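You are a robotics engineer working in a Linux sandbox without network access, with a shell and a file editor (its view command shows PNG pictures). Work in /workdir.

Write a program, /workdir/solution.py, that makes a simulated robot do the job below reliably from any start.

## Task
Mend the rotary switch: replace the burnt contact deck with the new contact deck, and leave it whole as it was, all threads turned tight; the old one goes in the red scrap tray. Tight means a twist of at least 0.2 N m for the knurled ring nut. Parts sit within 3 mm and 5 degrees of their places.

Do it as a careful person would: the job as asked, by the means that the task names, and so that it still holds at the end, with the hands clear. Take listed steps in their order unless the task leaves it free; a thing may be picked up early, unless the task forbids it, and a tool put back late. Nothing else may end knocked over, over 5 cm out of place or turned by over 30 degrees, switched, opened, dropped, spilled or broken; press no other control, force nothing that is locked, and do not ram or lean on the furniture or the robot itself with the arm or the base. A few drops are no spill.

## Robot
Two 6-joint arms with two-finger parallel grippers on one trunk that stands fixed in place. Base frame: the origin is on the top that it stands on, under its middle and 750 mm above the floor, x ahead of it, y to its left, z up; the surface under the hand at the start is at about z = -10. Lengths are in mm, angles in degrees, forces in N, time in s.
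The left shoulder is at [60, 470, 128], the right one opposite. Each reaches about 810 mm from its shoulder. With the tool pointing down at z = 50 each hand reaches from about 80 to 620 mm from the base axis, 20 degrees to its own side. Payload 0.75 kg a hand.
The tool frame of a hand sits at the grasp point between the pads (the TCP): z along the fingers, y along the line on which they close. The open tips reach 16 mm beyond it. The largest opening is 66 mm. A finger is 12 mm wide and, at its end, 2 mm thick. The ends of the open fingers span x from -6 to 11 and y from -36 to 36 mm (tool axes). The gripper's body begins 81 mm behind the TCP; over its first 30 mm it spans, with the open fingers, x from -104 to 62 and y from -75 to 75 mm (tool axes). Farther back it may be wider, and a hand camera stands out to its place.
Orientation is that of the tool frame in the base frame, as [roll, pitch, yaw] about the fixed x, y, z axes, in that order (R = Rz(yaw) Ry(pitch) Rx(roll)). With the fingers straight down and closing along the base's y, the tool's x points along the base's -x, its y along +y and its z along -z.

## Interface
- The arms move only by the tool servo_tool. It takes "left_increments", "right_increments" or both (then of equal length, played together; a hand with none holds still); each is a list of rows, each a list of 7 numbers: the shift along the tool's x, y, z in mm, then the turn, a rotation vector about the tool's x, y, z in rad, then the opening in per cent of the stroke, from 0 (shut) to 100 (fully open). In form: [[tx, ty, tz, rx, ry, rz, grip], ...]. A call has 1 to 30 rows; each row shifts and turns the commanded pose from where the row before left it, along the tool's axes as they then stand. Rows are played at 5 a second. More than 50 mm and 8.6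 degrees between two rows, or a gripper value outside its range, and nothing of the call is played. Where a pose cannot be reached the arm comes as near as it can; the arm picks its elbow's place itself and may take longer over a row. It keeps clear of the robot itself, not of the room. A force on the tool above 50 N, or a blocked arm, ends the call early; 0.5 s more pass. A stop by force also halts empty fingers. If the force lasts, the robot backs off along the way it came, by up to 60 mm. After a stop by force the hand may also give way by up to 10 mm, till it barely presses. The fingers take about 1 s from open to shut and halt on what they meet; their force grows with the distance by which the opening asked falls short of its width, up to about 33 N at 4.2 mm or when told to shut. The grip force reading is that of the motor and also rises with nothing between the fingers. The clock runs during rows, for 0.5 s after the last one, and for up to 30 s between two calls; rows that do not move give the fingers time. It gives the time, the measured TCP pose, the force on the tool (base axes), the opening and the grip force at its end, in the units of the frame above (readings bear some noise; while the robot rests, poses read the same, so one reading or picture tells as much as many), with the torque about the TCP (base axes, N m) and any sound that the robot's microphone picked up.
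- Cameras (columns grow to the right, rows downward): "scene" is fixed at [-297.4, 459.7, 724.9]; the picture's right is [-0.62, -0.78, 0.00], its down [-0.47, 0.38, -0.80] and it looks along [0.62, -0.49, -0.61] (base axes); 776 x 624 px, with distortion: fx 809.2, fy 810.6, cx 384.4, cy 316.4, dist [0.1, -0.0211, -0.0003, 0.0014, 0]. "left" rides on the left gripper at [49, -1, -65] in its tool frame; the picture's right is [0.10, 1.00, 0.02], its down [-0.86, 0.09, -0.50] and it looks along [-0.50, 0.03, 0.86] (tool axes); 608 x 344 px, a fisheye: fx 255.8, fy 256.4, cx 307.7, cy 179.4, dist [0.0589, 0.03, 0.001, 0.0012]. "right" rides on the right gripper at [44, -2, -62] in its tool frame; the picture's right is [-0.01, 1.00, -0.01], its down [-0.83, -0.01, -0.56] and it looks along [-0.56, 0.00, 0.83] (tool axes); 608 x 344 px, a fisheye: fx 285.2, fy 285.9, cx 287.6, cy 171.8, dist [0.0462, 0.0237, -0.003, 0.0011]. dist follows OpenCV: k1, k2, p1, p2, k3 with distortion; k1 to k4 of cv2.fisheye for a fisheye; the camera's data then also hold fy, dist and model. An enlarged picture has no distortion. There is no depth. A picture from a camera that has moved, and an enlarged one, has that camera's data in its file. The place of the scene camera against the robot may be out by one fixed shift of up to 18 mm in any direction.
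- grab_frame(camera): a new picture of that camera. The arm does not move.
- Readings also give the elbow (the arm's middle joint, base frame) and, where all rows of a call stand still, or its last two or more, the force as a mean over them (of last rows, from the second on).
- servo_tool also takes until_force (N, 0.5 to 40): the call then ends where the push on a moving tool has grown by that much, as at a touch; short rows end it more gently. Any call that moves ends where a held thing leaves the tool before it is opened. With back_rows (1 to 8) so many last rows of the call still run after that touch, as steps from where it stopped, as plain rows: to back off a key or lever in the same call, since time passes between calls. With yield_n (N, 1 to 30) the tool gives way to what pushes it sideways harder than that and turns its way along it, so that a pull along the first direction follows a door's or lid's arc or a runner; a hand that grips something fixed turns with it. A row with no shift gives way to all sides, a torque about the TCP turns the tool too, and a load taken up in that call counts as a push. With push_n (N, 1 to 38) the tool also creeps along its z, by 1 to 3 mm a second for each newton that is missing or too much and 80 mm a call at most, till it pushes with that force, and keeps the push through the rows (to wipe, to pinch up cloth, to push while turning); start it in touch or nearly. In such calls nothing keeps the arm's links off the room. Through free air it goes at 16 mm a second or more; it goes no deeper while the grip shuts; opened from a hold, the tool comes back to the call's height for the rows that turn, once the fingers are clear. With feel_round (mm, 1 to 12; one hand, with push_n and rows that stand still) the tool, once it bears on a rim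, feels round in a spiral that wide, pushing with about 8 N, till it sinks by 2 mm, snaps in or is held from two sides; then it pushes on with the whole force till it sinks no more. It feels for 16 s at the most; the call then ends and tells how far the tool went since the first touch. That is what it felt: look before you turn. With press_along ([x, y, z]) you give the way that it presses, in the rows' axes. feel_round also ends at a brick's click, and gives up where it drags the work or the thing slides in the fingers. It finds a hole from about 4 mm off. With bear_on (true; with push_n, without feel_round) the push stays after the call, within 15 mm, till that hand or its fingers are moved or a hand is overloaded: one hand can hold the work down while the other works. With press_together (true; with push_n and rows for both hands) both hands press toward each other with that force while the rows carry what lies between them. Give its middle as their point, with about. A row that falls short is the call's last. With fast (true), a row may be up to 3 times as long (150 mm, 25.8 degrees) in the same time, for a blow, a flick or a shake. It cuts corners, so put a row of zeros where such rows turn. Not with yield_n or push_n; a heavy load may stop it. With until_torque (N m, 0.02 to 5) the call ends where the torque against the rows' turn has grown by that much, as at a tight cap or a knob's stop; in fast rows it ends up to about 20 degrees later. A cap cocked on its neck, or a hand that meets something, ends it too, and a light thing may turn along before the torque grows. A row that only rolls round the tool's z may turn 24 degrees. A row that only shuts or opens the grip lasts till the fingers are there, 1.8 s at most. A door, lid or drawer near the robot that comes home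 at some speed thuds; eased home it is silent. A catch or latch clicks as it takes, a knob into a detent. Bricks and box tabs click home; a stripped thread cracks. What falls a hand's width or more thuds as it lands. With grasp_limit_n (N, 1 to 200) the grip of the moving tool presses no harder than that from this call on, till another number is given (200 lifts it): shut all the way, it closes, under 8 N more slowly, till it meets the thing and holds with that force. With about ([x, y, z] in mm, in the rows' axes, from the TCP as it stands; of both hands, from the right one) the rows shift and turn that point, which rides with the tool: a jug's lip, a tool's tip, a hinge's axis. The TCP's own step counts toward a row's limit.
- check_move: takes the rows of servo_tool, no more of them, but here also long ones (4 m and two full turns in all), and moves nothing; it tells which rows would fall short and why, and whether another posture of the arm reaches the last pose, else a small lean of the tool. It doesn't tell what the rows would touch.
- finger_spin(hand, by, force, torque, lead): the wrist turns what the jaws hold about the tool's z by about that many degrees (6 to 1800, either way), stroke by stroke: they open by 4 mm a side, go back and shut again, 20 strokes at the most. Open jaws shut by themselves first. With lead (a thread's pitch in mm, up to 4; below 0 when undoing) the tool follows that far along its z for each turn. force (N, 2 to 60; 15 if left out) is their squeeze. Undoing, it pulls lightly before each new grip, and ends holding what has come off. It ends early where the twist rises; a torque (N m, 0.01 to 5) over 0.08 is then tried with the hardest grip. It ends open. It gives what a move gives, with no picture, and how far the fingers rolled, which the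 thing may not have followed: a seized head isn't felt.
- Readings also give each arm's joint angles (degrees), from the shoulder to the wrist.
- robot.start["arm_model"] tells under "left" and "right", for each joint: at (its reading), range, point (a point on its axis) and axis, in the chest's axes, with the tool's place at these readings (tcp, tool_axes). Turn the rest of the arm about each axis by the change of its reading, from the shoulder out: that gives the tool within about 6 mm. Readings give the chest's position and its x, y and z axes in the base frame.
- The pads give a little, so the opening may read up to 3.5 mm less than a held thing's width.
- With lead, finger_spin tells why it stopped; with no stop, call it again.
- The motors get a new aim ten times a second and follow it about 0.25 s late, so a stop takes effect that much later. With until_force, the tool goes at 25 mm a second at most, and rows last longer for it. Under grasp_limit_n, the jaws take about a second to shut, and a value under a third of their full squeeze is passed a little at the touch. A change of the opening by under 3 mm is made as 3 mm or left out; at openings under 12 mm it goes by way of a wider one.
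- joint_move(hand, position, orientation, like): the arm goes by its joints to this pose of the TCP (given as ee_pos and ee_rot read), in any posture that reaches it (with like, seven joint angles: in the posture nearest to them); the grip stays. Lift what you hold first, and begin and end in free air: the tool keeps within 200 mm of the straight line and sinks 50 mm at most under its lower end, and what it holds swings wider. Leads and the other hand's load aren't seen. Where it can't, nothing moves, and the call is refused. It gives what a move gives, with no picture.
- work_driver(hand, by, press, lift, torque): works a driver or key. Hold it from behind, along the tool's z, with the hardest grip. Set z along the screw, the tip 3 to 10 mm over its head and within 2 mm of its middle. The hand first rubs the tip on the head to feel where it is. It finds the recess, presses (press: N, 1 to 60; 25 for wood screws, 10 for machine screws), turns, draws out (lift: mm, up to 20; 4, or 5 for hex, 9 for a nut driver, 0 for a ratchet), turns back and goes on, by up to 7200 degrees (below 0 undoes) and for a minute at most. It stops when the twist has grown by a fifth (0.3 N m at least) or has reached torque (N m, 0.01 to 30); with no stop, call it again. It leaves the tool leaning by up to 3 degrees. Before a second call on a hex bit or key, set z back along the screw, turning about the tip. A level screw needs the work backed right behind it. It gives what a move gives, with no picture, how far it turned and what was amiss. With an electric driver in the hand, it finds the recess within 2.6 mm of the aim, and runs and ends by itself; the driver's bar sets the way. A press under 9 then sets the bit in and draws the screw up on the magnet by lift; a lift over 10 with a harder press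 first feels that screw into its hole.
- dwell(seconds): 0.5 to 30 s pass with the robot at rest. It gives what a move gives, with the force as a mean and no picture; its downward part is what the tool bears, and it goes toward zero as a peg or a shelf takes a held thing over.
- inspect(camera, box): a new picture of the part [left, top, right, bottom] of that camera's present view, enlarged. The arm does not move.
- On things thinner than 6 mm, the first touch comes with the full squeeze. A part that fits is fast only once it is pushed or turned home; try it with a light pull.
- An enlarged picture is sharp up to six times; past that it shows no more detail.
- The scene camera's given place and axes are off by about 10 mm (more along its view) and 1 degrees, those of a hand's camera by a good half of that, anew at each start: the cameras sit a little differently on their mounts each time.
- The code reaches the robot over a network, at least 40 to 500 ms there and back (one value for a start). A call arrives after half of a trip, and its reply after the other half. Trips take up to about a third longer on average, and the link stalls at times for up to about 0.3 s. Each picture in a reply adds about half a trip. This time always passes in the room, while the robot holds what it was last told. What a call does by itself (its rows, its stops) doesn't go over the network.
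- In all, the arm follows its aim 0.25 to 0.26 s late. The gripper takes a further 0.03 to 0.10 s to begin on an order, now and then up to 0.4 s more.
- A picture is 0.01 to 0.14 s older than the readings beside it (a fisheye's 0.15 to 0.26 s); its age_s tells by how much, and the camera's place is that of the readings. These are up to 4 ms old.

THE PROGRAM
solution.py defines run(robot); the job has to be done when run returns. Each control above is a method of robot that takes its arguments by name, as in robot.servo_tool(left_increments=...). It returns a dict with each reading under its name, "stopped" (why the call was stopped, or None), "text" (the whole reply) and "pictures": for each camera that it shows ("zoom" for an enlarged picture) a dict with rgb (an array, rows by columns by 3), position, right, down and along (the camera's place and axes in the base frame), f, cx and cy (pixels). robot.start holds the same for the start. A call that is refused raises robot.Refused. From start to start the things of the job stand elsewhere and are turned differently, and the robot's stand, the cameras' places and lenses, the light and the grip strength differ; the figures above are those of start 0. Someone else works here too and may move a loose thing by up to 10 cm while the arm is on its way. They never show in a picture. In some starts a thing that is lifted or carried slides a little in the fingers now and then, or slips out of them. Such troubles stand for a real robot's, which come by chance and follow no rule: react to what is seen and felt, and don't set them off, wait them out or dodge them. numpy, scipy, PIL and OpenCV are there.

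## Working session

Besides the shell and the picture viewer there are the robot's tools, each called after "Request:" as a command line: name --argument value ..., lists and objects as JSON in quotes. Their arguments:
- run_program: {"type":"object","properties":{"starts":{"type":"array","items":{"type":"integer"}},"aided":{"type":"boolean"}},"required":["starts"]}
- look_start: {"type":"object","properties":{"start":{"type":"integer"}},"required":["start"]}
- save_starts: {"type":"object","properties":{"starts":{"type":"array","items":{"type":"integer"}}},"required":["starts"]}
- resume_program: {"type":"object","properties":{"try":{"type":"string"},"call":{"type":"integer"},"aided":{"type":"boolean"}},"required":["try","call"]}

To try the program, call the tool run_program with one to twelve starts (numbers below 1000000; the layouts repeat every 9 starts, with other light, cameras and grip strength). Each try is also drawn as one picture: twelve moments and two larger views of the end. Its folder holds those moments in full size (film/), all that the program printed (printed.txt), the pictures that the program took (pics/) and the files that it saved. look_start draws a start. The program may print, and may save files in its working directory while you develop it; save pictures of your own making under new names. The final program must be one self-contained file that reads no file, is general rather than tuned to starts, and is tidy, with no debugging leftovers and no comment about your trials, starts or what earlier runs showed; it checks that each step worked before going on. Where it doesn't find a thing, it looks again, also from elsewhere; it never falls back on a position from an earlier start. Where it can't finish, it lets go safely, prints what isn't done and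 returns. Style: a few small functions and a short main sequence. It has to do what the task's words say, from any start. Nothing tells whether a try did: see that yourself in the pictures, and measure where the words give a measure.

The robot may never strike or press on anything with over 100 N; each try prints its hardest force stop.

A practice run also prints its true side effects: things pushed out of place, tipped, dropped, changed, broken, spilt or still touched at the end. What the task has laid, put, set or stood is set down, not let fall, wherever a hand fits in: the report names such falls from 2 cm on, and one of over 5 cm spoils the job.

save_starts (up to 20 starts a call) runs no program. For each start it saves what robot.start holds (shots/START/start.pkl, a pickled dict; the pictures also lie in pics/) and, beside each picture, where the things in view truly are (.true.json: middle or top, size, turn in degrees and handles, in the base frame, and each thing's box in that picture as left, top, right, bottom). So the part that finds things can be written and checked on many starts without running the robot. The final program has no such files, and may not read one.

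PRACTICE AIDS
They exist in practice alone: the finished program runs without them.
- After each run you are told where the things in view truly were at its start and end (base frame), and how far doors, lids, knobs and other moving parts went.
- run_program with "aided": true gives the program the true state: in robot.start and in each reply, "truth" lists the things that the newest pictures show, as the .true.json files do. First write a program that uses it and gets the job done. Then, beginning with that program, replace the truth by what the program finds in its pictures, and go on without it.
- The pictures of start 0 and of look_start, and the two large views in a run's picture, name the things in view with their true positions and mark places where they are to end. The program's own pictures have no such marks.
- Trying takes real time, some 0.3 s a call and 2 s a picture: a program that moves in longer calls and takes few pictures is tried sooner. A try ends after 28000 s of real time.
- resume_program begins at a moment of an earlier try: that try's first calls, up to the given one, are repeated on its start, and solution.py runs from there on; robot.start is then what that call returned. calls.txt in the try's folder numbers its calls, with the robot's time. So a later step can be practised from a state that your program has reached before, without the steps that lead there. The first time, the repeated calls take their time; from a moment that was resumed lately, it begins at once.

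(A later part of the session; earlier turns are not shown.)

```bash
cd /workdir && cat src/a_geometry.py src/devtools.py src/b_vision.py
```

```text
from collections import namedtuple

import cv2
import numpy as np
from scipy.spatial.transform import Rotation

norm = np.linalg.norm


class Trouble(Exception):
    """A step could not be done."""


class Setback(Trouble):
    """A step went wrong in a way that calls for looking again and another try."""


from devtools import log, keep, trace  # DEV


# ---------------------------------------------------------------- poses

def pose(position=(0, 0, 0), turn=(0, 0, 0)):
    """4x4 pose from a position and a rotation matrix or a rotation vector in degrees."""
    T = np.eye(4)
    T[:3, 3] = position
    T[:3, :3] = turn if np.ndim(turn) == 2 else cv2.Rodrigues(np.radians(turn))[0]
    return T


def shift(x=0.0, y=0.0, z=0.0):
    return pose((x, y, z))


def spin(degrees):
    return pose(turn=(0, 0, degrees))


def inv(T):
    return pose(-T[:3, :3].T @ T[:3, 3], T[:3, :3].T)


def twist(T):
    """Pose as [x, y, z, rx, ry, rz] in mm and degrees."""
    return np.r_[T[:3, 3], Rotation.from_matrix(T[:3, :3]).as_rotvec(degrees=True)]


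def untwist(v):
    return pose(v[:3], v[3:])


def apply(T, points):
    return np.asarray(points, float) @ T[:3, :3].T + T[:3, 3]


def yaw_of(T):
    return np.degrees(np.arctan2(T[1, 0], T[0, 0]))


def tilt_of(T):
    return np.degrees(np.arccos(np.clip(T[2, 2], -1, 1)))


def wrap(degrees, period=360):
    return (degrees + period / 2) % period - period / 2
import pickle, numpy as np
np.set_printoptions(precision=2,suppress=True,linewidth=250)
STATE=dict(n=0,t=0,bench=None)
import os
OUT=open('log.txt','a',buffering=1) if os.path.exists('solution.py') and os.getcwd()!='/workdir' else None
def log(*w): print(*[round(float(x),2) if isinstance(x,(float,np.floating)) else x for x in w],file=OUT)
def keep(arm,data):
    b=STATE['bench']; meta={k:v for k,v in data.items() if k!='rgb'}
    d=dict(meta=meta,tool=arm.tool,mount=arm.mount,reading=arm.reading,width=arm.width,backdrop=arm.view.backdrop,side=arm.side,load=arm.load and arm.load.name,grip=getattr(arm,'grip',None))
    if b is not None: d.update(S=b.switch,s=b.scale,stack=[p.name for p in b.stack],places={p.name:p.place for p in b.things})
    pickle.dump(d,open(f"{STATE['n']:04d}.pkl",'wb'))
DROP=dict(p=0,left=0,rng=None,parts=None)
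def sabotage(k):
    b=STATE['bench']
    if not DROP['left'] or b is None: return
    side='right' if 'right_increments' in k else 'left'; arm=b.arms[side=='right']; rows=k[side+'_increments']
    if arm.load is None or arm.load in b.stack or arm.opening>0 or (DROP['parts'] and arm.load.name not in DROP['parts']): return
    way=sum(np.linalg.norm(r[:3]) for r in rows)
    if way>15 and DROP['rng'].random()<DROP['p']:
        i=DROP['rng'].integers(len(rows)); DROP['left']-=1; log('DEV drop',arm.load.name,i,len(rows))
        for r in rows[i:]: r[6]=min(100,(arm.span+9)/0.66)
        if len(rows)<30: rows.append([0,0,0,0,0,0,rows[-1][6]])
class Log:
    def __init__(s,r): s.r=r; s.start=r.start; s.Refused=r.Refused
    def __getattr__(s,name):
        if name.startswith('__'): raise AttributeError(name)
        def call(**k):
            if name=='servo_tool': sabotage(k)
            r=getattr(s.r,name)(**k); STATE['n']+=1; n=STATE['n']
            if name=='servo_tool':
                a='right' if 'right_increments' in k else 'left'
                extra=[l for l in r['text'].split('\n') if not l.startswith(('left_','right_','left joints','right joints','chest','time')) and 'so far' not in l[:40]]
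                log(f"      #{n} {a[0]} t{r['time']} n{len(k[a+'_increments'])}",r[a+'_ee_pos'],r[a+'_ee_rot'],'F',r[a+'_force'],'M',r[a+'_wrist_torque'],'w',r[a+'_grip_width'],*extra)
            elif name in('inspect','grab_frame'):
                log(f'      #{n} picture',*[f"{t['name'].split()[-1][:4] if 'burnt' not in t['name'] else 'burnt'}{t['centre']}{t['yaw']}/{t.get('tilt')}" for t in r.get('truth',[]) if isinstance(t,dict) and 'centre' in t and 'leaf' not in t['name']])
            return r
        return call
import sys
def trace(arm,poses,stopped):
    f=sys._getframe(2)
    with open('trace.bin','ab') as o: pickle.dump(dict(n=STATE['n'],side=arm.side,poses=np.array(poses),reading=arm.reading,joints=arm.joints,force=arm.force,stopped=stopped,load=arm.load and arm.load.name,by=f.f_code.co_name,by2=f.f_back.f_code.co_name,by3=f.f_back.f_back.f_code.co_name,width=arm.width),o)

def save(bench):
    robots=[a.robot for a in bench.arms]
    for a in bench.arms: a.robot=None; a.view.soft=a.view.soft[:1,:1]
    pickle.dump(bench,open(f"state_{STATE['n']}.bin",'wb'))
    for a,r in zip(bench.arms,robots): a.robot=r
def restore(robot,run,n):
    bench=pickle.load(open(f'/workdir/runs/{run}/state_{n}.bin','rb')); robot=Log(robot); STATE.update(n=n,bench=bench)
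    for a in bench.arms: a.robot=robot
    return bench
from a_geometry import *


# ---------------------------------------------------------------- pictures and shape fitting

class Picture:
    """A picture with its camera's lens and place, the table's colour in it, and the fingers that cover part of it."""

    def __init__(self, data, place=None, backdrop=None, fingers=()):
        self.soft = cv2.GaussianBlur(np.asarray(data["rgb"], np.float32), (0, 0), 0.8)
        self.size = np.array(self.soft.shape[1::-1])
        self.focal = np.array([data["f"], data.get("fy", data["f"])], float)
        self.centre = np.array([data["cx"], data["cy"]], float)
        self.lens, self.dist = data.get("model"), data.get("dist")
        axes = Rotation.from_matrix(np.transpose([data["right"], data["down"], data["along"]])).as_matrix()
        self.place = pose(data["position"], axes) if place is None else place
        self.backdrop, self.fingers = backdrop, fingers

    def bend(self, r):
        k = self.dist
        if self.lens == "fisheye":
            t = np.arctan(r)
            return t * (1 + k[0] * t ** 2 + k[1] * t ** 4 + k[2] * t ** 6 + k[3] * t ** 8)
        return r if k is None else r * (1 + k[0] * np.minimum(r, 1.2) ** 2 + k[1] * np.minimum(r, 1.2) ** 4)

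    def project(self, points):
        points = apply(inv(self.place), points)
        flat = points[..., :2] / np.maximum(points[..., 2:], 2.0)
        r = norm(flat, axis=-1, keepdims=True) + 1e-9
        return flat * self.bend(r) / r * self.focal + self.centre

    def ray(self, pixel):
        flat = (pixel - self.centre) / self.focal
        r, radii = norm(flat) + 1e-9, np.tan(np.linspace(0, 1.45, 2000))
        way = np.r_[flat * np.interp(r, self.bend(radii), radii) / r, 1]
        return self.place[:3, :3] @ way / norm(way)

    def shows(self, pixels):
        return ((pixels > 4) & (pixels < self.size - 5)).all(axis=-1)

    def index(self, pixels):
        return tuple(np.moveaxis(np.clip(np.round(pixels), 0, self.size - 1).astype(int), -1, 0)[::-1])

    def sample(self, pixels):
        x, y = np.moveaxis(pixels.astype(np.float32), -1, 0)
        return cv2.remap(self.soft, x.copy(), y.copy(), cv2.INTER_LINEAR, borderMode=cv2.BORDER_REPLICATE)


class Shape:
    """Convex solids (lower ring, upper ring, colour), listed from the bottom up; NaN is the colour of bright metal."""

    def __init__(self, solids):
        corners, edges, self.faces, colours = [], [], [], []
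        for lower, upper, colour in solids:
            n, first, top = len(upper), len(corners), len(self.faces)
            flat = np.allclose(lower, upper)
            corners += [*upper, *lower]
            self.faces.append(np.arange(first, first + n))
            if not flat:
                self.faces.append(np.arange(first + n, first + 2 * n)[::-1])
            for i in range(n):
                a, b, side = first + i, first + (i + 1) % n, top + 2 + i
                edges.append((a, b, top, top if flat else side, 0))
                if not flat:
                    self.faces.append(np.array([a, a + n, b + n, b]))
                    edges += [(a + n, b + n, top + 1, side, 0), (a, a + n, side, top + 2 + (i - 1) % n, n > 12)]
            colours += [colour] * (len(self.faces) - top)
        self.corners, self.edges = np.array(corners, float), np.array(edges)
        spread = self.corners[[[f[0], f[len(f) // 3], f[2 * len(f) // 3]] for f in self.faces]]
        normals = np.cross(spread[:, 1] - spread[:, 0], spread[:, 2] - spread[:, 0])
        self.normals, self.anchors = normals / (norm(normals, axis=1, keepdims=True) + 1e-12), spread[:, 0]
        self.colours = np.array(colours, float)
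        self.middle = (self.corners.min(axis=0) + self.corners.max(axis=0)) / 2
        self.radius = norm((self.corners - self.middle)[:, :2], axis=1).max()

    def outline(self):
        """Points every few mm along all edges."""
        points = np.concatenate([np.linspace(a, b, int(norm(b - a) / 4) + 2) for a, b in self.corners[self.edges[:, :2]]])
        return points[np.unique(points // 4, axis=0, return_index=True)[1]]

    def grounded(self, T):
        """The pose T, raised or lowered until the shape touches the table."""
        return shift(z=-apply(T, self.corners)[:, 2].min()) @ T

    def facing(self, picture, T):
        """The faces that are turned to the camera, from the back to the front."""
        eye = apply(inv(T), picture.place[:3, 3])
        return np.flatnonzero(((eye - self.anchors) * self.normals).sum(axis=1) > 0)[::1 if eye[2] > self.middle[2] else -1]

    def shaded(self, T):
        return self.colours * (0.68 + 0.32 * np.abs(self.normals @ T[2, :3]))[:, None]


def draw(picture, scene, zoom=1.0):
    """Paint (shape, pose) pairs in order: a face number per pixel, each face's colour, each shape's first number."""
    numbers = np.zeros(np.round(picture.size[::-1] * zoom).astype(int), np.int32)
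    palette, firsts = [picture.backdrop[None]], [1]
    for shape, T in [*scene, *picture.fingers]:
        pixels = (picture.project(apply(T, shape.corners)) + 0.5) * zoom - 0.5
        pixels = np.round(np.clip(pixels, -2e4, 2e4) * 16).astype(np.int32)
        for face in shape.facing(picture, T):
            cv2.fillConvexPoly(numbers, pixels[shape.faces[face]], int(firsts[-1] + face), shift=4)
        palette.append(shape.shaded(T))
        firsts.append(firsts[-1] + len(shape.faces))
    return numbers, np.concatenate(palette).astype(np.float32), firsts


def edge_points(shape, edges, along):
    return shape.corners[edges[:, 0]] * (1 - along) + shape.corners[edges[:, 1]] * along


def visible_edges(picture, shape, T, below=(), above=(), spacing=4.0):
    """Points on the edges that should show: their edge, place along it, pixel, normal and colour step."""
    numbers, palette, firsts = draw(picture, [*below, (shape, T), *above])
    first, end = firsts[len(below):len(below) + 2]
    sides = np.isin(shape.edges[:, 2:4], shape.facing(picture, T)).sum(axis=1)
    edges = shape.edges[(sides == 1) | ((sides == 2) & (shape.edges[:, 4] == 0))]
    corners = picture.project(apply(T, shape.corners))
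    run = corners[edges[:, 1]] - corners[edges[:, 0]]
    marks = np.floor(np.cumsum(np.minimum(norm(run, axis=1), 600) / spacing)).astype(int)
    counts = np.diff(marks, prepend=0)
    owner = np.repeat(np.arange(len(edges)), counts)
    along = ((np.arange(len(owner)) - (marks - counts)[owner] + 0.5) / counts[owner])[:, None]
    edges, run = edges[owner], run[owner]
    pixels = picture.project(apply(T, edge_points(shape, edges, along)))
    normals = run[:, ::-1] * (1, -1) / (norm(run, axis=1, keepdims=True) + 1e-9)
    ahead, behind = numbers[picture.index(pixels + 2 * normals)], numbers[picture.index(pixels - 2 * normals)]
    step = palette[ahead] - palette[behind]
    own = ((edges[:, 2:4] + first == ahead[:, None]) | (edges[:, 2:4] + first == behind[:, None])).any(axis=1)
    covered = cv2.dilate((numbers >= end).astype(np.uint8), np.ones((11, 11)))[picture.index(pixels)] > 0
    keep = own & picture.shows(pixels) & ~covered & (ahead != behind) & ~(norm(step, axis=1) < 22)
    return edges[keep], along[keep], pixels[keep], normals[keep], step[keep]


def seek_steps(picture, pixels, normals, steps, reach):
    """How far along each normal the expected colour step lies, and how clearly (0 to 1) it shows."""
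    offsets = np.arange(-reach - 2, reach + 3.0)
    line = pixels[:, None] + offsets[:, None] * normals[:, None]
    tangent = (normals[:, ::-1] * (1, -1))[:, None]
    profile = sum(picture.sample(line + k * tangent) for k in (-1.3, 0, 1.3)) / 3
    slope = profile[:, 2:] - profile[:, :-2]
    size = norm(steps, axis=1)
    match = (slope * steps[:, None]).sum(axis=2) / size[:, None]
    match *= np.abs(match) / (norm(slope, axis=2) + 1e-6)
    match, size = np.where(np.isnan(match), norm(slope, axis=2), match), np.nan_to_num(size, nan=120)
    left, mid, right = match[:, :-2], match[:, 1:-1], match[:, 2:]
    clear = np.clip(mid / (0.2 * size[:, None] + 6), 0, 1.5) * ((mid >= left) & (mid > right) & (mid > 5))
    best = np.argmax(clear * np.exp(-0.7 * (offsets[2:-2] / reach) ** 2), axis=1)
    left, mid, right, clear = (a[np.arange(len(best)), best] for a in (left, mid, right, clear))
    fine = np.clip(0.5 * (left - right) / np.minimum(left - 2 * mid + right, -1e-6), -0.5, 0.5)
    return offsets[2:-2][best] + fine, np.minimum(clear, 1)


def fit(picture, shape, T, doubt, below=(), above=(), reaches=(12, 7, 4, 3)):
    """Refine a shape's pose T (doubt in mm and degrees); gives the share of its edges found, and the pose."""
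    start, total, share = T, np.zeros(6), 0.0
    stiffness = np.diag(1 / np.square(doubt))
    for reach in reaches:
        edges, along, pixels, normals, steps = visible_edges(picture, shape, T, below, above)
        if len(edges) < 20:
            return 0.0, T
        offset, clear = seek_steps(picture, pixels, normals, steps, reach)
        points = edge_points(shape, edges, along)

        def misfit(v):
            return ((picture.project(apply(start @ untwist(v), points)) - pixels) * normals).sum(axis=1) - offset

        slopes = (np.array([misfit(total + 0.01 * axis) for axis in np.eye(6)]) - misfit(total)).T / 0.01
        for width in np.geomspace(reach, max(reach / 5, 0.6), 6):
            error = misfit(total)
            weighted = slopes.T * (0.3 * clear / (1 + (error / width) ** 2) ** 2 / max(width, 1) ** 2)
            total -= np.linalg.solve(weighted @ slopes + stiffness, weighted @ error + stiffness @ total)
        T = start @ untwist(total)
        share = np.mean((np.abs(misfit(total)) < 1.3) & (clear > 0.3))
    return share, T


def tones(colours):
    """Colours on a scale on which shadows count for less than hues."""
    logs = 130 * np.log(colours + 30)
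    return logs - 0.7 * logs.mean(axis=-1, keepdims=True)


def slide(picture, shape, T, reach, below=(), absent=False):
    """Slide the drawn shape, or else what it covers, over the picture by up to reach mm; gives the best match and its pose."""
    middle, eye = apply(T, shape.middle), picture.place[:3, 3]
    span = np.ptp(picture.project(apply(T, shape.corners)), axis=0).max()
    zoom = 1 / np.clip(np.round(span / 60), 1, 6)
    numbers, palette, firsts = draw(picture, [*below, (shape, T)], zoom)
    first, end = firsts[len(below):len(below) + 2]
    mask = cv2.dilate(((numbers >= first) & (numbers < end)).astype(np.uint8), np.ones((7, 7))) & (numbers < end)
    x, y, w, h = cv2.boundingRect(mask)
    if mask.sum() < 60:
        return -1.0, T
    if absent:
        numbers, palette, _ = draw(picture, below, zoom)
    pad = int(reach / norm(middle - eye) * picture.focal[0] * zoom * 1.2) + 1
    small = tones(cv2.resize(picture.soft, numbers.shape[::-1], interpolation=cv2.INTER_AREA)) - tones(palette[0])
    area = np.pad(small, ((pad, pad), (pad, pad), (0, 0)))[y:y + h + 2 * pad, x:x + w + 2 * pad]
    mask = mask[y:y + h, x:x + w].astype(np.float32)
    pattern = tones(cv2.GaussianBlur(np.nan_to_num(palette, nan=150)[numbers[y:y + h, x:x + w]], (0, 0), 0.8))
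    pattern = (pattern - pattern[mask > 0].mean(axis=0)) * mask[..., None]

    def sums(image, kernel):
        return cv2.matchTemplate(np.ascontiguousarray(image), kernel, cv2.TM_CCORR)

    spread = sums((area ** 2).sum(axis=2), mask) - sum(sums(area[..., c], mask) ** 2 for c in range(3)) / mask.sum()
    match = sums(area, pattern) / np.sqrt((np.maximum(spread, 0) + 100 * mask.sum()) * (norm(pattern) ** 2 + 25 * mask.sum()))
    _, peak, _, where = cv2.minMaxLoc(match)
    ray = picture.ray(picture.project(middle) + (np.array(where) - pad) / zoom)
    return peak, pose(eye + ray * (middle - eye)[2] / min(ray[2], -0.1) - middle) @ T


def ranked(tries):
    """(score, pose) pairs, the highest score first."""
    return sorted(tries, key=lambda pair: -pair[0])


def best(tries):
    return ranked([*tries, (-np.inf, pose())])[0]
```

```bash
cd /workdir && cat src/c_parts.py src/d_search.py src/e_arm.py
```

```text
from b_vision import *


# ---------------------------------------------------------------- the parts, in mm for a 54 mm scale plate
# A part's origin is under its middle; y runs the way the knob points, and the guide pins stand at -y.

GREY, BLACK, BEIGE, YELLOW, LABEL = (150, 152, 160), (25, 25, 27), (200, 195, 160), (225, 190, 30), (235, 220, 100)
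RED, WHITE, COPPER, SLATE = (190, 45, 45), (225, 225, 225), (215, 135, 85), (85, 80, 70)
BROWN, SOOT, OCHRE, METAL = (112, 90, 70), (48, 46, 46), (130, 100, 20), (np.nan,) * 3
PINS = ((-15.87, -15.87), (15.87, -15.87))
SLAB_RESTS = ((90, 0, 0), (-90, 0, 0), (0, 90, 0), (0, -90, 0), (180, 0, 0))
KNOB_RESTS = ((-44, 0, 0), (48, 0, 0), (0, 106, 0), (0, -106, 0), (180, 0, 0))
NUT_RESTS = ((90, 0, 0), (180, 0, 0))


def rect(x0, x1, y0, y1):
    x0, x1 = sorted((x0, x1))
    return np.array([(x0, y0), (x1, y0), (x1, y1), (x0, y1)], float)


def block(x, y):
    return rect(-x, x, -y, y)


def disc(radius, middle=(0, 0), n=32):
    angles = np.arange(n) * 2 * np.pi / n
    return np.c_[np.cos(angles), np.sin(angles)] * radius * (1 + (np.pi / n) ** 2 / 3) + middle


def mirrored(*half):
    return np.r_[half, np.array(half)[::-1] * (-1, 1)]


def prism(outline, z0, z1, colour, top=None):
    level = np.ones(len(outline))
    return np.c_[outline, z0 * level], np.c_[outline if top is None else top, z1 * level], colour


def paint(outline, z, colour):
    return prism(outline, z, z, colour)


def underside(outline, colour, z=0):
    return paint(outline[::-1], z, colour)


def holes(colour):
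    """The holes for the spindle and the guide pins, seen from below."""
    return [underside(disc(6.22), colour), *(underside(disc(2.45, pin, 16), colour) for pin in PINS)]


def terminals():
    return [prism(rect(k * 22.3, k * 25, y, y + 5), 5, 10, SLATE) for y in (-11, 6) for k in (-1, 1)]


def body_solids():
    return [prism(block(60.67, 46.69), 0, 5.91, GREY), paint(rect(-32.72, 32.72, -43.95, -26.84), 7.62, LABEL),
            prism(block(37.31, 23.36), 8.2, 9.82, BLACK), prism(block(22.3, 22.3), 9.82, 19.04, BLACK),
            prism(block(22.28, 22.28), 19.04, 48.63, BEIGE)]


def burnt_solids():
    return [*holes(BLACK), *terminals(), prism(block(22.28, 22.28), 0, 14.8, SLATE), paint(block(22.28, 22.28), 14.8, BROWN),
            paint(rect(-20.5, 20.5, -11.6, 15.2), 15, SOOT), paint(disc(6.22), 15, (10, 10, 10)),
            *(paint(disc(2.45, pin, 16), 14.8, BLACK) for pin in PINS)]


def deck_solids():
    solids = [*holes(SLATE), *terminals(), prism(block(22.28, 22.28), 0, 14.4, BEIGE),
              paint(mirrored((19.03, -11.6), (20.53, -10.1), (20.53, 13.7), (19.03, 15.2)), 15, SLATE),
              paint(disc(9.43), 15, WHITE), paint(disc(6.22), 15, SLATE)]
    for k in (-1, 1):
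        solids += [paint(rect(k * 9.81, k * 20.55, y, y + 5), 15, COPPER) for y in (-9.39, 7.15)]
        solids.append(paint(rect(k * 10.18, k * 13.46, -8.57, 11.24), 15, WHITE))
    return solids + [paint(disc(2.45, pin, 16), 14.4, SLATE) for pin in PINS]


def plate_solids():
    return [*holes(OCHRE), prism(block(27, 27), 0, 7.89, YELLOW), paint(disc(6.22), 7.89, OCHRE),
            *(paint(disc(2.41, pin, 16), 7.89, OCHRE) for pin in PINS)]


def nut_solids():
    """The nut's faces alone, for its sides mirror what is round them."""
    return [underside(disc(6.3), SOOT), underside(disc(8.85), METAL), underside(disc(13.45), METAL, 3),
            paint(disc(13.45), 10.6, METAL), paint(disc(6.6), 10.6, SOOT)]


def knob_solids():
    return [underside(disc(3, n=16), BLACK), prism(disc(10.14), 0, 12.5, RED),
            prism(mirrored((3.6, -21.3), (6.22, -18.64), (6.22, 13.29), (1.67, 22.97)), 12.5, 25.96, RED),
            paint(rect(-1.11, 1.11, -2.97, 21.68), 26.65, WHITE)]


def tray_solids():
    return [prism(block(63, 48), 0, 23, RED)]


def post_solids():
    return [prism(disc(radius, n=8), 0, top, GREY) for radius, top in ((52, 75), (29, 120), (19, 300))]


def finger_shape(width, z0=-45.0, z1=16.0):
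    """Both fingers between two depths, in the tool's frame."""
    tip = np.array([(-2.6, -0.08), (7.6, -0.08), (7.6, 1.28), (-2.6, 1.28)])
    flare = (np.array([(-17.5, 4.13), (21.3, 4.13), (15.5, 20.1), (-17.5, 20.1)]) - tip) / 41
    near, far = (tip + flare * (16 - z) + (0, width / 2) for z in (z0, z1))
    return Shape([prism((near * (1, k))[::k], z0, z1, (30, 30, 32), (far * (1, k))[::k]) for k in (1, -1)])


def placed(solids, T):
    return [(apply(T, lower), apply(T, upper), colour) for lower, upper, colour in solids]
from c_parts import *


# ---------------------------------------------------------------- searching the table

CELL = 4.0
GRID = np.stack(np.meshgrid(np.arange(-60, 620, CELL), np.arange(-520, 521, CELL), 0.0, indexing="ij"), axis=-1)[:, :, 0]


def cells(points):
    """The index into GRID of the cells under these points."""
    return tuple(np.clip(np.round((points - GRID[0, 0])[..., :2] / CELL), 0, np.array(GRID.shape[:2]) - 1).astype(int).T)


def distances(mask):
    """How far each cell of a mask lies inside it, in mm."""
    return np.minimum(cv2.distanceTransform(mask.astype(np.uint8), cv2.DIST_L2, 5), 1000) * CELL


def bare_table(picture, likely=np.abs(GRID).max(axis=-1) < 330):
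    """The cells of GRID in which the picture shows the bare table. Notes the table's colour in the picture."""
    pixels = picture.project(GRID)
    colours = picture.sample(pixels)
    light = np.log(colours + 8).mean(axis=-1)
    hue = np.log(colours + 8) - light[..., None]
    near = picture.shows(pixels) & (light > 3.8) & likely
    bare = picture.shows(pixels) & (norm(hue - np.median(hue[near], axis=0), axis=-1) < 0.11)
    bare &= np.abs(light - np.median(light[near])) < 0.5
    picture.backdrop = np.median(colours[bare], axis=0)
    return bare


def blobs(bare, radius, count=10):
    """Spots where something of about this radius covers the table."""
    inner, outer = (cv2.GaussianBlur(bare.astype(np.float32), (0, 0), k * radius / CELL) for k in (0.4, 1.0))
    strength = outer - inner
    peaks = (strength == cv2.dilate(strength, np.ones((9, 9)))) & (strength > 0.05)
    return GRID[peaks][np.argsort(-strength[peaks])[:count]]


def match_near(picture, shape, guesses, reach, below=(), tilt=1.0):
    """Slide and fit a shape from each guessed pose; gives the best score, up to 1, and its pose."""
    def refine(T):
        axes = np.abs(T[:3, :3].T)
        doubt = np.r_[axes @ (10, 10, 4), axes @ (tilt, tilt, 15)]
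        share, T = best(fit(picture, shape, start, doubt, below) for start in (T, slide(picture, shape, T, 8, below)[1]))
        match, without = slide(picture, shape, T, 1, below)[0], slide(picture, shape, T, 8, below, absent=True)[0]
        return (share + match) / 2 - 2 * max(0, without - match + 0.05), T

    slid = ranked(slide(picture, shape, T, reach, below) for T in guesses)
    fits = ranked(refine(T) for _, T in slid[:int(6 + 2 * tilt)])
    return best(fits + [refine(T @ spin(yaw)) for _, T in fits[:int(1 + tilt / 3)] for yaw in (0, 90, 180, 270)])


def hunt(picture, shape):
    """Search the whole picture for a shape that stands on the table."""
    spots = blobs(bare_table(picture), shape.radius)
    return match_near(picture, shape, [pose(spot) @ spin(yaw) for spot in spots for yaw in range(0, 360, 20)], shape.radius)
from d_search import *


# ---------------------------------------------------------------- one arm

DOWN = pose(turn=(0, 180, 0))
TIP = shift(2, 0, 16)  # between the ends of the fingers
GAPE = 14.0  # by how much the fingers open round a part
MOVING_JOINTS = [0, 1, 3, 4, 5, 6]
DRAG = np.array([0.15, 1.0, 0.5, 0.12, 0.25, 0.2])  # degrees by which friction holds a joint back
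STRETCH = 595.0  # farthest that the wrist is sent from the shoulder
# The hand behind its fingers, as boxes that run back from a front face: x from, x to, half their width in y, z of the front.
HAND = np.array([(-20, 20, 62, -45), (-27, 27, 75, -81), (25, 66, 14, -55), (-112, -27, 23, -108)])
HAND_CORNERS = np.array([(x, k * y, z - back) for *xs, y, z in HAND for x in xs for k in (-1, 1) for back in (0, 50, 130)])


def hanging(position, yaw=0.0, lean=0.0):
    """The tool with its fingers down, leant about the line on which they close."""
    return shift(*position) @ spin(yaw) @ DOWN @ pose(turn=(0, lean, 0))


def heading(T):
    """The yaw of the hanging tool that closes along the same line as the tool at T."""
    return np.degrees(np.arctan2(-T[0, 1], T[1, 1]))


def intrusion(points, opening):
    """How deep these points, given in the tool's frame, reach into the hand or the room that it needs."""
    x, y, z = points.T
    flare = np.clip(16 - z, 0, 45)
    fingers = (-6 - 0.36 * flare, 11 + 0.33 * flare, opening / 2 + 3 + 0.46 * flare, 16)
    boxes = (fingers, *(HAND + (-7, 7, 7, 7)))
    return max(np.min([x - x0, x1 - x, half - np.abs(y), front - z], axis=0).max() for x0, x1, half, front in boxes)


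class Arm:
    """An arm, with what is known of its friction and of how its readings and its camera's mount are off."""

    def __init__(self, robot, side):
        self.robot, self.side = robot, side
        model, chest = robot.start["arm_model"][side], np.array(robot.start["chest position"])
        self.zero = np.array(model["at"])[MOVING_JOINTS]
        self.pivots = np.array(model["point"])[MOVING_JOINTS] + chest
        self.axes = np.array(model["axis"])[MOVING_JOINTS]
        self.rest = pose(model["tcp"] + chest, Rotation.from_matrix(np.transpose(model["tool_axes"])).as_matrix())
        self.shoulder, self.wrist = self.pivots[1], apply(inv(self.rest), self.pivots[4])
        self.links = norm(np.diff(self.pivots[[1, 2, 4]], axis=0), axis=1)
        self.sign = np.sign(self.shoulder[1])
        self.note(robot.start)
        self.command, self.opening = self.reading, 100.0
        self.load, self.grip, self.span = None, None, 0.0
        self.view = Picture(robot.start["pictures"][side])
        self.mount = inv(self.reading) @ self.view.place
        self.skew, self.offset = np.eye(3), np.array([0, 0, 6.0])
        self.friction = {1: [7.0], -1: [7.0]}
        self.lead = np.c_[np.zeros(6), DRAG]  # for each joint, its sag and its drag
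        self.lead_doubt = np.tile(np.diag([0.15, 0.01]), (6, 1, 1))

    def note(self, reply):
        def value(name):
            return np.array(reply[f"{self.side}_{name}"], float)

        self.reading = pose(value("ee_pos"), Rotation.from_euler("xyz", value("ee_rot"), degrees=True).as_matrix())
        self.joints, self.width = value("joint angles")[MOVING_JOINTS], float(value("grip_width"))
        self.force, self.torque = value("force"), -value("wrist_torque") @ self.reading[:3, 2]
        return reply

    @property
    def tool(self):
        """Where the tool truly is."""
        return pose(self.reading[:3, 3] + self.offset, self.skew @ self.reading[:3, :3])

    def anchor(self, seen, true):
        """Take in that a thing which the hand sees at one pose truly stands at another."""
        tool = true @ inv(seen) @ self.tool
        self.offset, self.skew = tool[:3, 3] - self.reading[:3, 3], tool[:3, :3] @ self.reading[:3, :3].T

    def as_read(self, T):
        return pose(T[:3, 3] - self.offset, self.skew.T @ T[:3, :3])

    def forward(self, joints):
        T = np.eye(4)
        for pivot, axis, angle in zip(self.pivots, self.axes, joints - self.zero):
            T = T @ pose(pivot, axis * angle) @ pose(-pivot)
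        return T @ self.rest

    def jacobian(self):
        """The tool's twist for one degree of each joint."""
        back = inv(self.forward(self.joints))
        return np.array([twist(back @ self.forward(self.joints + 0.01 * j)) for j in np.eye(6)]).T / 0.01

    def bearing(self, T):
        x, y, _ = apply(T, self.wrist) - self.shoulder
        return np.degrees(np.arctan2(y, x))

    def roll_at(self, T):
        """The turn of the last joint, anticlockwise from above, with the tool hanging at T."""
        return wrap(heading(T) - self.bearing(T))

    def contortion(self, T):
        """By how many mm and degrees the pose T lies outside the arm's easy range; under 1 within it."""
        (upper, fore), way = self.links, apply(T, self.wrist) - self.shoulder
        dip = np.arccos(min(1, (way @ way + fore ** 2 - upper ** 2) / (2 * norm(way) * fore))) - np.arcsin(way[2] / norm(way))
        x, y, z = (spin(self.bearing(T)) @ pose(turn=(0, 90 + np.degrees(dip), 0)))[:3, 2] @ T[:3, :3]
        bend, plain = np.degrees(np.arccos(z)), self.roll_at(T)
        roll = max(abs(plain), abs(plain + wrap(np.degrees(np.arctan2(-y, -x)) - plain)))
        lifted = self.as_read(T @ shift(z=-50))
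        excess = (norm(self.in_reach(lifted) - lifted), 250 - norm(way[:2]), roll - 165, bend - 116, 0.9 * tilt_of(T @ DOWN) - bend)
        return np.maximum(excess, 0).sum() + roll / 200

    def in_reach(self, T, stretch=STRETCH):
        """T, drawn level towards the shoulder if it lies too far from it."""
        x, y, z = apply(T, self.wrist) - self.shoulder
        excess = max(0, 1 - np.sqrt(stretch ** 2 - z ** 2) / np.hypot(x, y))
        return shift(-excess * x, -excess * y) @ T

    def line(self, start, goal, stride):
        """Poses up to the goal, at most stride mm apart, turning the way that the last joint allows."""
        turn = self.roll_at(goal) + self.bearing(goal) - self.roll_at(start) - self.bearing(start)
        way, lean = goal[:3, 3] - start[:3, 3], twist(inv(spin(turn) @ start) @ goal)[3:]
        count = int(max(norm(way) / stride, (abs(turn) + norm(lean)) / 8)) + 1
        return [pose(start[:3, 3] + k * way, (spin(k * turn) @ start @ pose(turn=k * lean))[:3, :3])
                for k in np.arange(1, count + 1) / count]

    def row(self, T):
        """The row that takes the command to T, in the finest steps that the robot takes."""
        step = twist(inv(self.command) @ self.in_reach(T, STRETCH + 7))
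        way, turn = step[:3].round(1), step[3:].round(2)
        self.command = self.command @ pose(way, turn)
        self.lead_doubt += np.diag([0.1, 0.0005]) * (norm(way) + 1) / 300
        return [*way.tolist(), *np.radians(turn).tolist(), self.opening]

    def play(self, poses, **until):
        """Command these poses, one row each; False where the stop that was asked for ends them."""
        for first in range(0, len(poses), 30):
            rows = [self.row(T) for T in poses[first:first + 30]]
            reply = self.note(self.robot.servo_tool(**{f"{self.side}_increments": rows}, **until))
            trace(self, poses[first:first + 30], reply["stopped"])  # DEV
            if reply["stopped"] or "out of reach" in reply["text"]:
                self.command = self.reading
                if until and "asked" in str(reply["stopped"]):
                    return False
                raise Setback(reply["stopped"] or "a pose is out of reach")
            if self.load and not self.spans(self.span):
                raise Setback(f"the {self.load.name} has slipped from the fingers")
        return True

    def go(self, T, stride=25.0):
        """A long move through free air."""
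        self.play(self.line(self.command, self.in_reach(self.as_read(T)), stride))

    def glide(self, T, stride=8.0, free=True):
        """A short straight move, each joint led by its sag and friction; what a free move misses corrects these."""
        goal, J, before = self.in_reach(self.as_read(T)), self.jacobian(), self.reading
        turns = np.linalg.solve(J, twist(inv(before) @ goal))
        ways = np.c_[np.ones(6), np.sign(turns) * (np.abs(turns) > 0.2 * DRAG)]
        lead = untwist(J @ (self.lead * ways).sum(axis=1))
        self.play(self.line(self.command, before @ lead, 25) + self.line(before @ lead, goal @ lead, stride))
        miss, ending = (np.linalg.solve(self.jacobian(), twist(inv(T) @ goal)) for T in (self.reading, before))
        steady = np.abs(ending - turns) < 0.8 * np.abs(turns) + 0.05
        telling = free & steady & ((np.abs(turns - miss) > 0.1 * DRAG) | (np.abs(miss) > 0.3 * DRAG))
        spread = (self.lead_doubt * ways[:, None]).sum(axis=2)
        gain = spread * (telling / ((spread * ways).sum(axis=1) + 0.03))[:, None]
        self.lead = np.clip(self.lead + gain * miss[:, None], (-2.5, 0), 2.5)
        self.lead_doubt += np.diag([0.005, 0]) - gain[:, :, None] * spread[:, None]
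        log('     glide', turns, 'miss', twist(inv(self.reading) @ goal), miss, 'lead', self.lead.T.ravel())

    def reach(self, T, within=1.0):
        """Glide to T, and again while the tool is farther off than within mm."""
        for _ in range(5):
            if norm(twist(inv(self.tool) @ T) * (1, 1, 0.7, 0.6, 0.6, 0.6)) < within:
                return
            self.glide(T)

    def creep(self, height, force):
        """Go straight down or up to a height in small steps; False where more than force N holds the tool back."""
        way, J = np.sign(height - self.tool[2, 3]), self.jacobian()
        turns = np.linalg.solve(J, np.r_[self.reading[2, :3] * way, 0, 0, 0])
        lead = self.lead[:, 0] + self.lead[:, 1] * np.sign(turns) * (np.abs(turns) > 0.15 * np.abs(turns).max())
        self.play(self.line(self.command, self.reading @ untwist(J @ lead), 4))
        while way * (height - self.tool[2, 3]) > 0:
            before = self.tool[2, 3]
            self.play([shift(z=2 * way) @ self.command])
            moved, push = way * (self.tool[2, 3] - before), -way * self.force[2]
            log('     creep', self.tool[:3, 3], self.force, np.median(self.friction[way][-15:]))
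            if push > min(np.median(self.friction[way][-15:]) + force + 4 * (moved > 0.6), 40):
                return False
            if moved > 1.4:
                self.friction[way].append(push)
        return True

    def rise(self, mm):
        self.play(self.line(self.command, shift(z=mm) @ self.command, 6))

    def wiggle(self, drift):
        """Rock the hand a little about its wrist as it drifts sideways, so that a hole which bears on a rim slips over it."""
        wrist, T = pose(self.wrist), pose(drift) @ self.command
        leans = [(*spin(60 * i)[:2, 0] * min(1, (i + 1) / 6), 1.5 * np.sin(1.7 * i)) for i in range(13)]
        self.play([T @ wrist @ pose(turn=lean) @ inv(wrist) for lean in leans] + [T])

    def roll(self, degrees, stride=23.0, **until):
        """Turn the last joint alone, anticlockwise from above."""
        count = int(abs(degrees) / stride) + 1
        return self.play([self.command @ spin(-degrees * (i + 1) / count) for i in range(count)], **until)

    def open_to(self, mm):
        self.opening = float(np.clip(mm / 0.66, 0, 100))
        self.play([self.command])

    def spans(self, mm):
        """Whether the fingers stand as far apart as they do on a thing of this width."""
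        return abs(self.width - mm + 1) < 4

    def look(self, wide=False):
        """A picture from the hand at rest: the whole view, or its middle enlarged."""
        self.note(self.robot.dwell(seconds=0.5))
        if wide:
            data = self.robot.grab_frame(camera=self.side)["pictures"][self.side]
        else:
            middle = int(self.view.project(apply(self.view.place @ inv(self.mount), (0, 0, 30)))[0])
            half = int(self.view.size[1]) // 2
            data = self.robot.inspect(camera=self.side, box=[middle - half, 0, middle + half, half * 3 // 2])["pictures"]["zoom"]
        keep(self, data)  # DEV
        held = [(self.load.shape, self.tool @ self.grip)] if self.load else []
        return Picture(data, self.tool @ self.mount, self.view.backdrop, [(finger_shape(self.width), self.tool), *held])

    def calibrate(self):
        """Learn the table's colour, and where the camera sits on the hand from how it sees the fingers."""
        self.view = self.look(wide=True)
        bare_table(self.view)
        self.open_to(36)
        picture, tips, knuckles = self.look(), finger_shape(self.width, -14), finger_shape(self.width, -45, -14)
        fits = []
        for depth in range(-15, 16, 5):
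            T = pose(picture.place[:3, 2] * depth) @ self.tool
            picture.fingers = [(knuckles, T)]
            _, T = slide(picture, tips, T, 15)
            for reaches in ((16, 10), (6, 4, 3)):
                picture.fingers = [(knuckles, T)]
                share, T = fit(picture, tips, T, (10, 10, 10, 0.003, 0.003, 0.003), reaches=reaches)
            fits.append((share, T))
        log('mount', best(fits)[0], (inv(best(fits)[1]) @ picture.place - self.mount)[:3, 3])
        self.mount = inv(best(fits)[1]) @ picture.place
        self.open_to(66)
```

```bash
cd /workdir && cat src/f_bench.py src/g_finding.py
```

```text
from e_arm import *


# ---------------------------------------------------------------- what stands where

class Thing:
    """A loose thing. Its underside is at seat when it is home on the spindle, and first meets the spindle at entry.

    To be fitted, it is gripped from above, the hand at one of the yaws and the fingertips hold mm over its underside.
    Any other grip goes for its core, so high up its axis. The rests are the turns with which it may lie on the table.
    Turned by its period, it is as before.
    """

    def __init__(self, name, solids, seat=0.0, entry=0.0, hold=0.0, core=0.0, rests=(), yaws=(0, 180), period=360):
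        self.name, self.solids, self.seat, self.entry, self.hold, self.core = name, solids, seat, entry, hold, core
        self.rests = [pose(turn=turn) for turn in ((0, 0, 0), *rests)]
        self.yaws, self.period = yaws, period
        self.place, self.lost_at = None, None
        self.resize(1)

    def resize(self, factor):
        self.solids = placed(self.solids, np.diag([factor, factor, factor, 1]))
        self.shape = Shape(self.solids)
        self.outline, self.seat, self.entry = self.shape.outline(), self.seat * factor, self.entry * factor

    def grasp(self, yaw):
        """The tool's pose in the thing's frame, for fitting it."""
        return hanging((0, 0, self.hold), yaw) @ inv(TIP)

    def lying(self, spot, prop=0):
        """Poses in which it may lie with its middle over this spot: on any face, or on a broad one and propped up."""
        rests = self.rests if not prop else [pose(turn=spin(way)[:3, 0] * prop) @ rest for way in range(0, 360, 90)
                                             for rest in (self.rests[0], self.rests[-1])]
        return [pose(spot) @ self.shape.grounded(spin(yaw) @ rest @ pose(-self.shape.middle))
                for rest in rests for yaw in range(0, 360 if tilt_of(rest) else self.period, 24)]


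def span_of(part, grip):
    """A part's width between the fingers."""
    return np.ptp(apply(grip, part.shape.corners[part.shape.corners[:, 2] > part.core])[:, 1])


class Bench:
    """The arms and all that is known of the table, whose top is at z = 0."""

    def __init__(self, robot):
        self.arms = [Arm(robot, "left"), Arm(robot, "right")]
        self.body, self.tray = Thing("switch", body_solids()), Thing("scrap tray", tray_solids(), period=180)
        self.burnt = Thing("burnt deck", burnt_solids(), 48.63, 82.4, 3.5, 7.4, SLAB_RESTS)
        self.deck = Thing("new deck", deck_solids(), 48.63, 82.4, 3.5, 7.4, SLAB_RESTS)
        self.plate = Thing("scale plate", plate_solids(), 63.6, 82.4, 0, 4, SLAB_RESTS)
        self.nut = Thing("ring nut", nut_solids(), 72.2, 82.4, 0, 5.3, NUT_RESTS, (90,), 1)
        self.knob = Thing("knob", knob_solids(), 82.82, 94.2, 17.5, 20, KNOB_RESTS, (90, 270))
        self.things = [self.tray, self.burnt, self.deck, self.plate, self.nut, self.knob]
        self.stack = dict.fromkeys((self.burnt, self.plate, self.nut, self.knob))  # poses on the switch, from the bottom up
        self.switch, self.scale, self.worker = None, 1.0, None
        self.post = Shape(post_solids()).outline()
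        self.map_table(np.ones(GRID.shape[:2], bool))
        self.resize(1.03)

    def resize(self, factor):
        self.scale *= factor
        for thing in (self.body, *self.things[1:]):
            thing.resize(factor)
        self.stack = {part: shift(z=part.seat) for part in self.stack}

    def switch_shape(self, without=None):
        """The switch with the parts that are on it now."""
        parts = [placed(part.solids, T) for part, T in self.stack.items() if part is not without]
        return Shape(sum(parts, self.body.solids))

    def other(self, arm):
        return self.arms[arm is self.arms[0]]

    def map_table(self, bare):
        """Note where the table is bare, and how far each cell lies inside what is large and unknown."""
        self.bare = cv2.morphologyEx(bare.astype(np.uint8), cv2.MORPH_CLOSE, np.ones((3, 3))) > 0
        self.beyond = 70 - distances(distances(~self.bare) < 70)

    def lying(self, without):
        return [thing for thing in self.things if thing.place is not None and thing not in (without, *self.stack)]

    def scene(self, without):
        """The shapes and poses of the switch and of what lies on the table."""
        return [(self.switch_shape(without), self.switch), *((thing.shape, thing.place) for thing in self.lying(without))]

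    def obstacles(self, without):
        """Points on the robot's post, the switch and what lies on the table."""
        fitted = [self.body.outline, *(apply(T, part.outline) for part, T in self.stack.items())]
        return np.concatenate([self.post, *(apply(thing.place, thing.outline) for thing in self.lying(without)),
                               *(apply(self.switch, points) for points in fitted if without not in self.stack)])

    def strain(self, arm, T, part, place):
        """How ill it suits an arm to hold a part at this place with the tool at T: under 1 where it is in reach and clear."""
        corners = apply(T, HAND_CORNERS)
        depths = (intrusion(apply(inv(T), self.obstacles(part)), span_of(part, inv(T) @ place) + GAPE),
                  12 - corners[:, 2].min(), (self.beyond[cells(corners)] - corners[:, 2] / 2).max())
        return 2 * max(0, *depths) + arm.contortion(T)


# ---------------------------------------------------------------- moving about

SCANS = ((-15, 25, 65, 105), (150, 85, 45, 5, -50, -100))  # yaws of the hands for a first look round, and for a second


def travel(bench, arm, T):
    """Move over everything on the table to T, with the tool hanging on the way."""
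    hang = apply(arm.grip, arm.load.outline)[:, 2].max() if arm.load else 0
    cruise = max(114 * bench.scale + max(hang, 38), T[2, 3])
    if norm((T - arm.tool)[:2, 3]) > 12 or abs(arm.roll_at(T) - arm.roll_at(arm.tool)) > 20:
        if arm.tool[2, 3] < cruise - 5 or tilt_of(arm.tool @ DOWN) > 10:
            arm.glide(hanging((*arm.tool[:2, 3], cruise), heading(arm.tool)), 15)
        arm.go(hanging((*T[:2, 3], cruise), heading(T)))
    arm.glide(T, 15)


def home(arm, yaw=20):
    return hanging((250, 270 * arm.sign, 215), -yaw * arm.sign)


def retire(bench, arm):
    if norm((home(arm) - arm.tool)[:3, 3]) > 30:
        travel(bench, arm, home(arm))


def scan(bench, yaws):
    """Wide pictures all over the table, from hands that turn on the spot."""
    for arm in bench.arms:
        retire(bench, arm)
    for arm in bench.arms:
        for yaw in yaws:
            arm.go(home(arm, yaw))
            yield arm, arm.look(wide=True)
from f_bench import *


# ---------------------------------------------------------------- finding the switch

def seek(shape, views):
    """The best match of an upright shape in the arms' views: its score, and the arm that saw it with its pose."""
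    return best((score, (arm, T)) for arm, picture in views for score, T in [hunt(picture, shape)])


def seek_switch(bench):
    for yaws in SCANS:
        score, found = seek(bench.switch_shape(), scan(bench, yaws))
        if score > 0.62:
            return found
    raise Trouble("the switch is nowhere to be seen")


def sight_switch(bench, arm, rough=False):
    """The switch's pose as the hand sees it."""
    picture, shape = arm.look(), bench.switch_shape()
    share, T = fit(picture, shape, bench.switch, (5, 5, 5, 1.5, 1.5, 2))
    if rough or share < 0.7:
        guesses = [bench.switch @ spin(yaw + flip) for yaw in (-8, 0, 8) for flip in {0, 180 * rough}]
        slid = [slide(picture, shape, guess, 50)[1] for guess in guesses]
        fits = [fit(picture, shape, T, (20, 20, 20, 6, 6, 10), reaches=(24, 16, 10, 6, 4, 3)) for T in slid]
        share, T = best([(share, T), *fits])
    log('  switch', share, twist(inv(bench.switch) @ T))
    if share < 0.3:
        raise Setback("the switch doesn't look as it should")
    return T


def upright(T):
    """The turn that stands T upright."""
    return pose(turn=np.degrees(np.cross(T[:3, 2], (0, 0, 1))))


def settle_switch(bench, arm, seen):
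    """Take the switch to stand level on the table where this hand sees it."""
    tcp = pose(arm.tool[:3, 3])
    level = tcp @ upright(seen) @ inv(tcp) @ seen
    bench.switch = shift(*level[:2, 3]) @ spin(yaw_of(level))
    arm.anchor(seen, bench.switch)


def measure_switch(bench, arm):
    """Find the switch's size and heading from how it seems to shift as the hand moves over it."""
    eyes, sights = [], []
    for x, y in ((-35, 10), (35, 10), (35, -25), (-35, -25), (0, 0)):
        arm.glide(bench.switch @ hanging((x, y, 158), 90), 15)
        seen = sight_switch(bench, arm)
        eyes.append((arm.tool @ arm.mount)[:3, 3])
        sights.append(apply(seen, (0, 0, 55)) - eyes[-1])
    eyes, sights = ((np.array(v) - np.mean(v, axis=0)) @ (1, 1j, 0) for v in (eyes, sights))
    ratio = -np.vdot(sights, eyes) / np.vdot(sights, sights)
    log('measure', abs(ratio) * bench.scale, np.angle(ratio, deg=True), np.abs(eyes + ratio * sights))
    bench.resize(abs(ratio))
    bench.switch = bench.switch @ spin(np.angle(ratio, deg=True))
    arm.anchor(seen, bench.switch)
    settle_switch(bench, arm, sight_switch(bench, arm))


def survey(bench):
    """Find the switch, tie both hands' readings to it, then map the table and find the new deck and the tray."""
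    for arm in bench.arms:
        travel(bench, arm, home(arm))
        arm.calibrate()
    settle_switch(bench, *seek_switch(bench))
    near, far = sorted(bench.arms, key=lambda arm: norm(bench.switch[:3, 3] - arm.shoulder))
    bench.worker = near
    travel(bench, near, hanging(bench.switch[:3, 3] + (0, 0, 185)))
    settle_switch(bench, near, sight_switch(bench, near, rough=True))
    measure_switch(bench, near)
    retire(bench, near)
    travel(bench, far, bench.switch @ hanging((0, 15, 190), 90))
    far.anchor(sight_switch(bench, far, rough=True), bench.switch)
    views = list(scan(bench, SCANS[0][::-1]))
    bench.map_table(np.any([bare_table(picture) for _, picture in views], axis=0))
    for thing in (bench.tray, bench.deck):
        score, (_, thing.place) = seek(thing.shape, views)
        log('seek', thing.name, score, twist(thing.place))
        if score < 0.62:
            thing.lost_at = np.array([bench.switch[0, 3], 0, 0])
            search(bench, thing)
    log('worker', bench.worker.side, twist(bench.switch), [(twist(pose(a.offset, a.skew))) for a in bench.arms])


def view_switch(bench, yaw):
    """Bring the empty hand over the switch and tie its readings to it for this yaw."""
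    arm = bench.worker
    retire(bench, bench.other(arm))
    travel(bench, arm, bench.switch @ hanging((0, 0, 140 * bench.scale), yaw))
    arm.open_to(66)
    arm.anchor(sight_switch(bench, arm), bench.switch)


# ---------------------------------------------------------------- finding the parts

def find_on_spindle(bench, part):
    """Look whether, and how, a part sits on the spindle."""
    view_switch(bench, 90)
    picture, rest = bench.worker.look(), [(bench.switch_shape(without=part), bench.switch)]
    bench.stack.pop(part, None)
    part.place, part.lost_at = None, bench.switch[:3, 3]
    for yaws, enough in (((0,), 0.65), (range(0, part.period, 10), 0.5)):
        share, T = best(fit(picture, part.shape, bench.switch @ shift(z=z) @ spin(yaw), (1, 1, 4, 1, 1, 5), rest)
                        for z in np.arange(part.seat, bench.knob.entry + 3, 3.5) for yaw in yaws)
        log('  spindle', part.name, share, twist(inv(bench.switch @ shift(z=part.seat)) @ T))
        if share > enough:
            part.place = by_its_print(bench, picture, T) if part is bench.plate else T
            bench.stack[part] = inv(bench.switch) @ part.place
            return


def by_its_print(bench, picture, T):
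    """Of the scale plate's two poses that have the outline T, the one that has the print on the right face."""
    shape = bench.plate.shape
    over = pose(shape.middle, (0, 180, 0)) @ pose(-shape.middle)
    shown, hidden = sorted((T, T @ over), key=lambda T: -apply(inv(T), picture.place[:3, 3])[2])
    strip = np.array([(x, y, 7.9) for x in np.arange(-9, 9, 0.5) for y in np.arange(17, 24, 0.5)]) * bench.scale
    pixels = picture.project([apply(shown @ spin(yaw), strip) for yaw in (0, 90, 180, 270)])
    fingers = cv2.dilate((draw(picture, [])[0] > 0).astype(np.uint8), np.ones((25, 25)))
    clear = picture.shows(pixels) & (fingers[picture.index(pixels)] == 0)
    red = picture.sample(pixels)[clear, 0]
    log('  print', np.mean(red < 0.6 * np.median(red)), len(red))
    return shown if np.mean(red < 0.6 * np.median(red)) > 0.02 else hidden


def recognise(bench, picture, thing, guess, reach):
    """The pose in which a thing lies within reach of a guessed one: as guessed, on another face or propped up; else None."""
    shape, below = thing.shape, bench.scene(thing)
    spot = np.r_[apply(guess, shape.middle)[:2], apply(guess, shape.corners)[:, 2].min()]
    turned = [pose(spot) @ spin(yaw) @ pose(-spot) @ guess for yaw in range(0, thing.period, 30)]
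    score, T = match_near(picture, shape, turned, reach, below)
    log('  seen', thing.name, score, twist(inv(guess) @ T))
    for props, enough in (((0,), 0.84), ((20, 45), 0.68)):
        if score < enough and thing is not bench.tray:
            guesses = [T for prop in props for T in thing.lying(spot, prop)]
            other, otherwise = match_near(picture, shape, guesses, reach, below, 3 + props[0])
            score, T = (other, otherwise) if other > score + 0.03 else (score, T)
            log('  seen more', props, other, T[:3, 3], tilt_of(T))
    middle = apply(T, shape.middle)
    in_switch = (np.abs(apply(inv(bench.switch), middle)) < (20, 20, bench.deck.seat)).all()
    return T if score > 0.55 and bench.beyond[cells(middle)] < 5 and not in_switch else None


def look_at(bench, arm, part):
    """Look from close by where a part lies."""
    if part in bench.stack:
        return arm.anchor(sight_switch(bench, arm), bench.switch)
    was, picture = part.place, arm.look()
    part.place, part.lost_at = recognise(bench, picture, part, was, 40), was[:3, 3] * (1, 1, 0)
    if part.place is None:
        raise Setback(f"the {part.name} is not where it was")
    if part is bench.plate:
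        part.place = by_its_print(bench, picture, part.place)
    part.place = min((part.place @ spin(yaw) for yaw in range(0, 360, part.period)), key=lambda T: norm(T - was))


def strangers(bench, thing, pictures):
    """The spots nearest to where a thing was lost at which the pictures show something unknown on the table."""
    spots = []
    for picture in pictures:
        pixels, known = picture.project(GRID), draw(picture, bench.scene(thing))[0] > 0
        table = picture.shows(pixels) & ~known[picture.index(pixels)] & (bench.beyond < 0) & (norm(GRID, axis=-1) > 56)
        for spot in blobs(bare_table(picture, table) | (distances(table) < 10), thing.shape.radius):
            if norm(spot) < 580 and all(norm(spot - other) > 30 for other in spots):
                spots.append(spot)
    log('  strangers', *spots)
    return sorted(spots, key=lambda spot: norm(spot - thing.lost_at))[:4]


def look_over(bench, thing, spot):
    """Bring an open hand high over a spot, its camera on the side away from the switch; None if neither gets there."""
    x, y = bench.switch[:2, 3] - spot[:2]
    views = [(abs(turn) / 90, hanging((*spot[:2], 160), np.degrees(np.arctan2(y, x)) + turn)) for turn in range(-150, 181, 30)]
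    cost, arm, T = min(((cost + bench.strain(arm, T, thing, pose(spot)), arm, T) for cost, T in views for arm in bench.arms),
                       key=lambda view: view[0])
    log('lead', thing.name, spot, arm.side, cost)
    if cost > 45:
        return None
    retire(bench, bench.other(arm))
    travel(bench, arm, T)
    arm.open_to(66)
    return arm


def leads(bench, thing):
    """Spots where a lost thing may be: where something unknown covers the table, or on what is known."""
    beside = apply(bench.switch, [(0, -45, 6), (48, 0, 6), (0, 45, 6), (-48, 0, 6), (0, 0, thing.seat)])
    hiding = sorted([*beside, *(T[:3, 3] for _, T in bench.scene(thing)[1:])], key=lambda spot: norm(spot - thing.lost_at))
    arm = look_over(bench, thing, thing.lost_at)
    yield from strangers(bench, thing, [arm.look(wide=True)] if arm else [])
    yield from [spot for spot in hiding if norm(spot - thing.lost_at) < 100]
    for yaws in SCANS:
        yield from strangers(bench, thing, [picture for _, picture in scan(bench, yaws)])
    yield from hiding


def search(bench, thing):
    """Look from above at one lead after another until a lost thing shows."""
    thing.place = None
    for spot in leads(bench, thing):
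        arm = look_over(bench, thing, spot)
        thing.place = recognise(bench, arm.look(), thing, pose(spot), 40) if arm else None
        if thing.place is not None:
            return
    raise Trouble(f"the {thing.name} is nowhere to be seen")


def locate(bench, thing):
    """Find a thing again that has gone from where it was."""
    if thing in bench.stack:
        thing.place = bench.switch @ bench.stack[thing]
    if thing.place is None and thing is not bench.tray and norm(thing.lost_at - bench.switch[:3, 3]) < 60:
        find_on_spindle(bench, thing)
    if thing.place is None:
        search(bench, thing)
```

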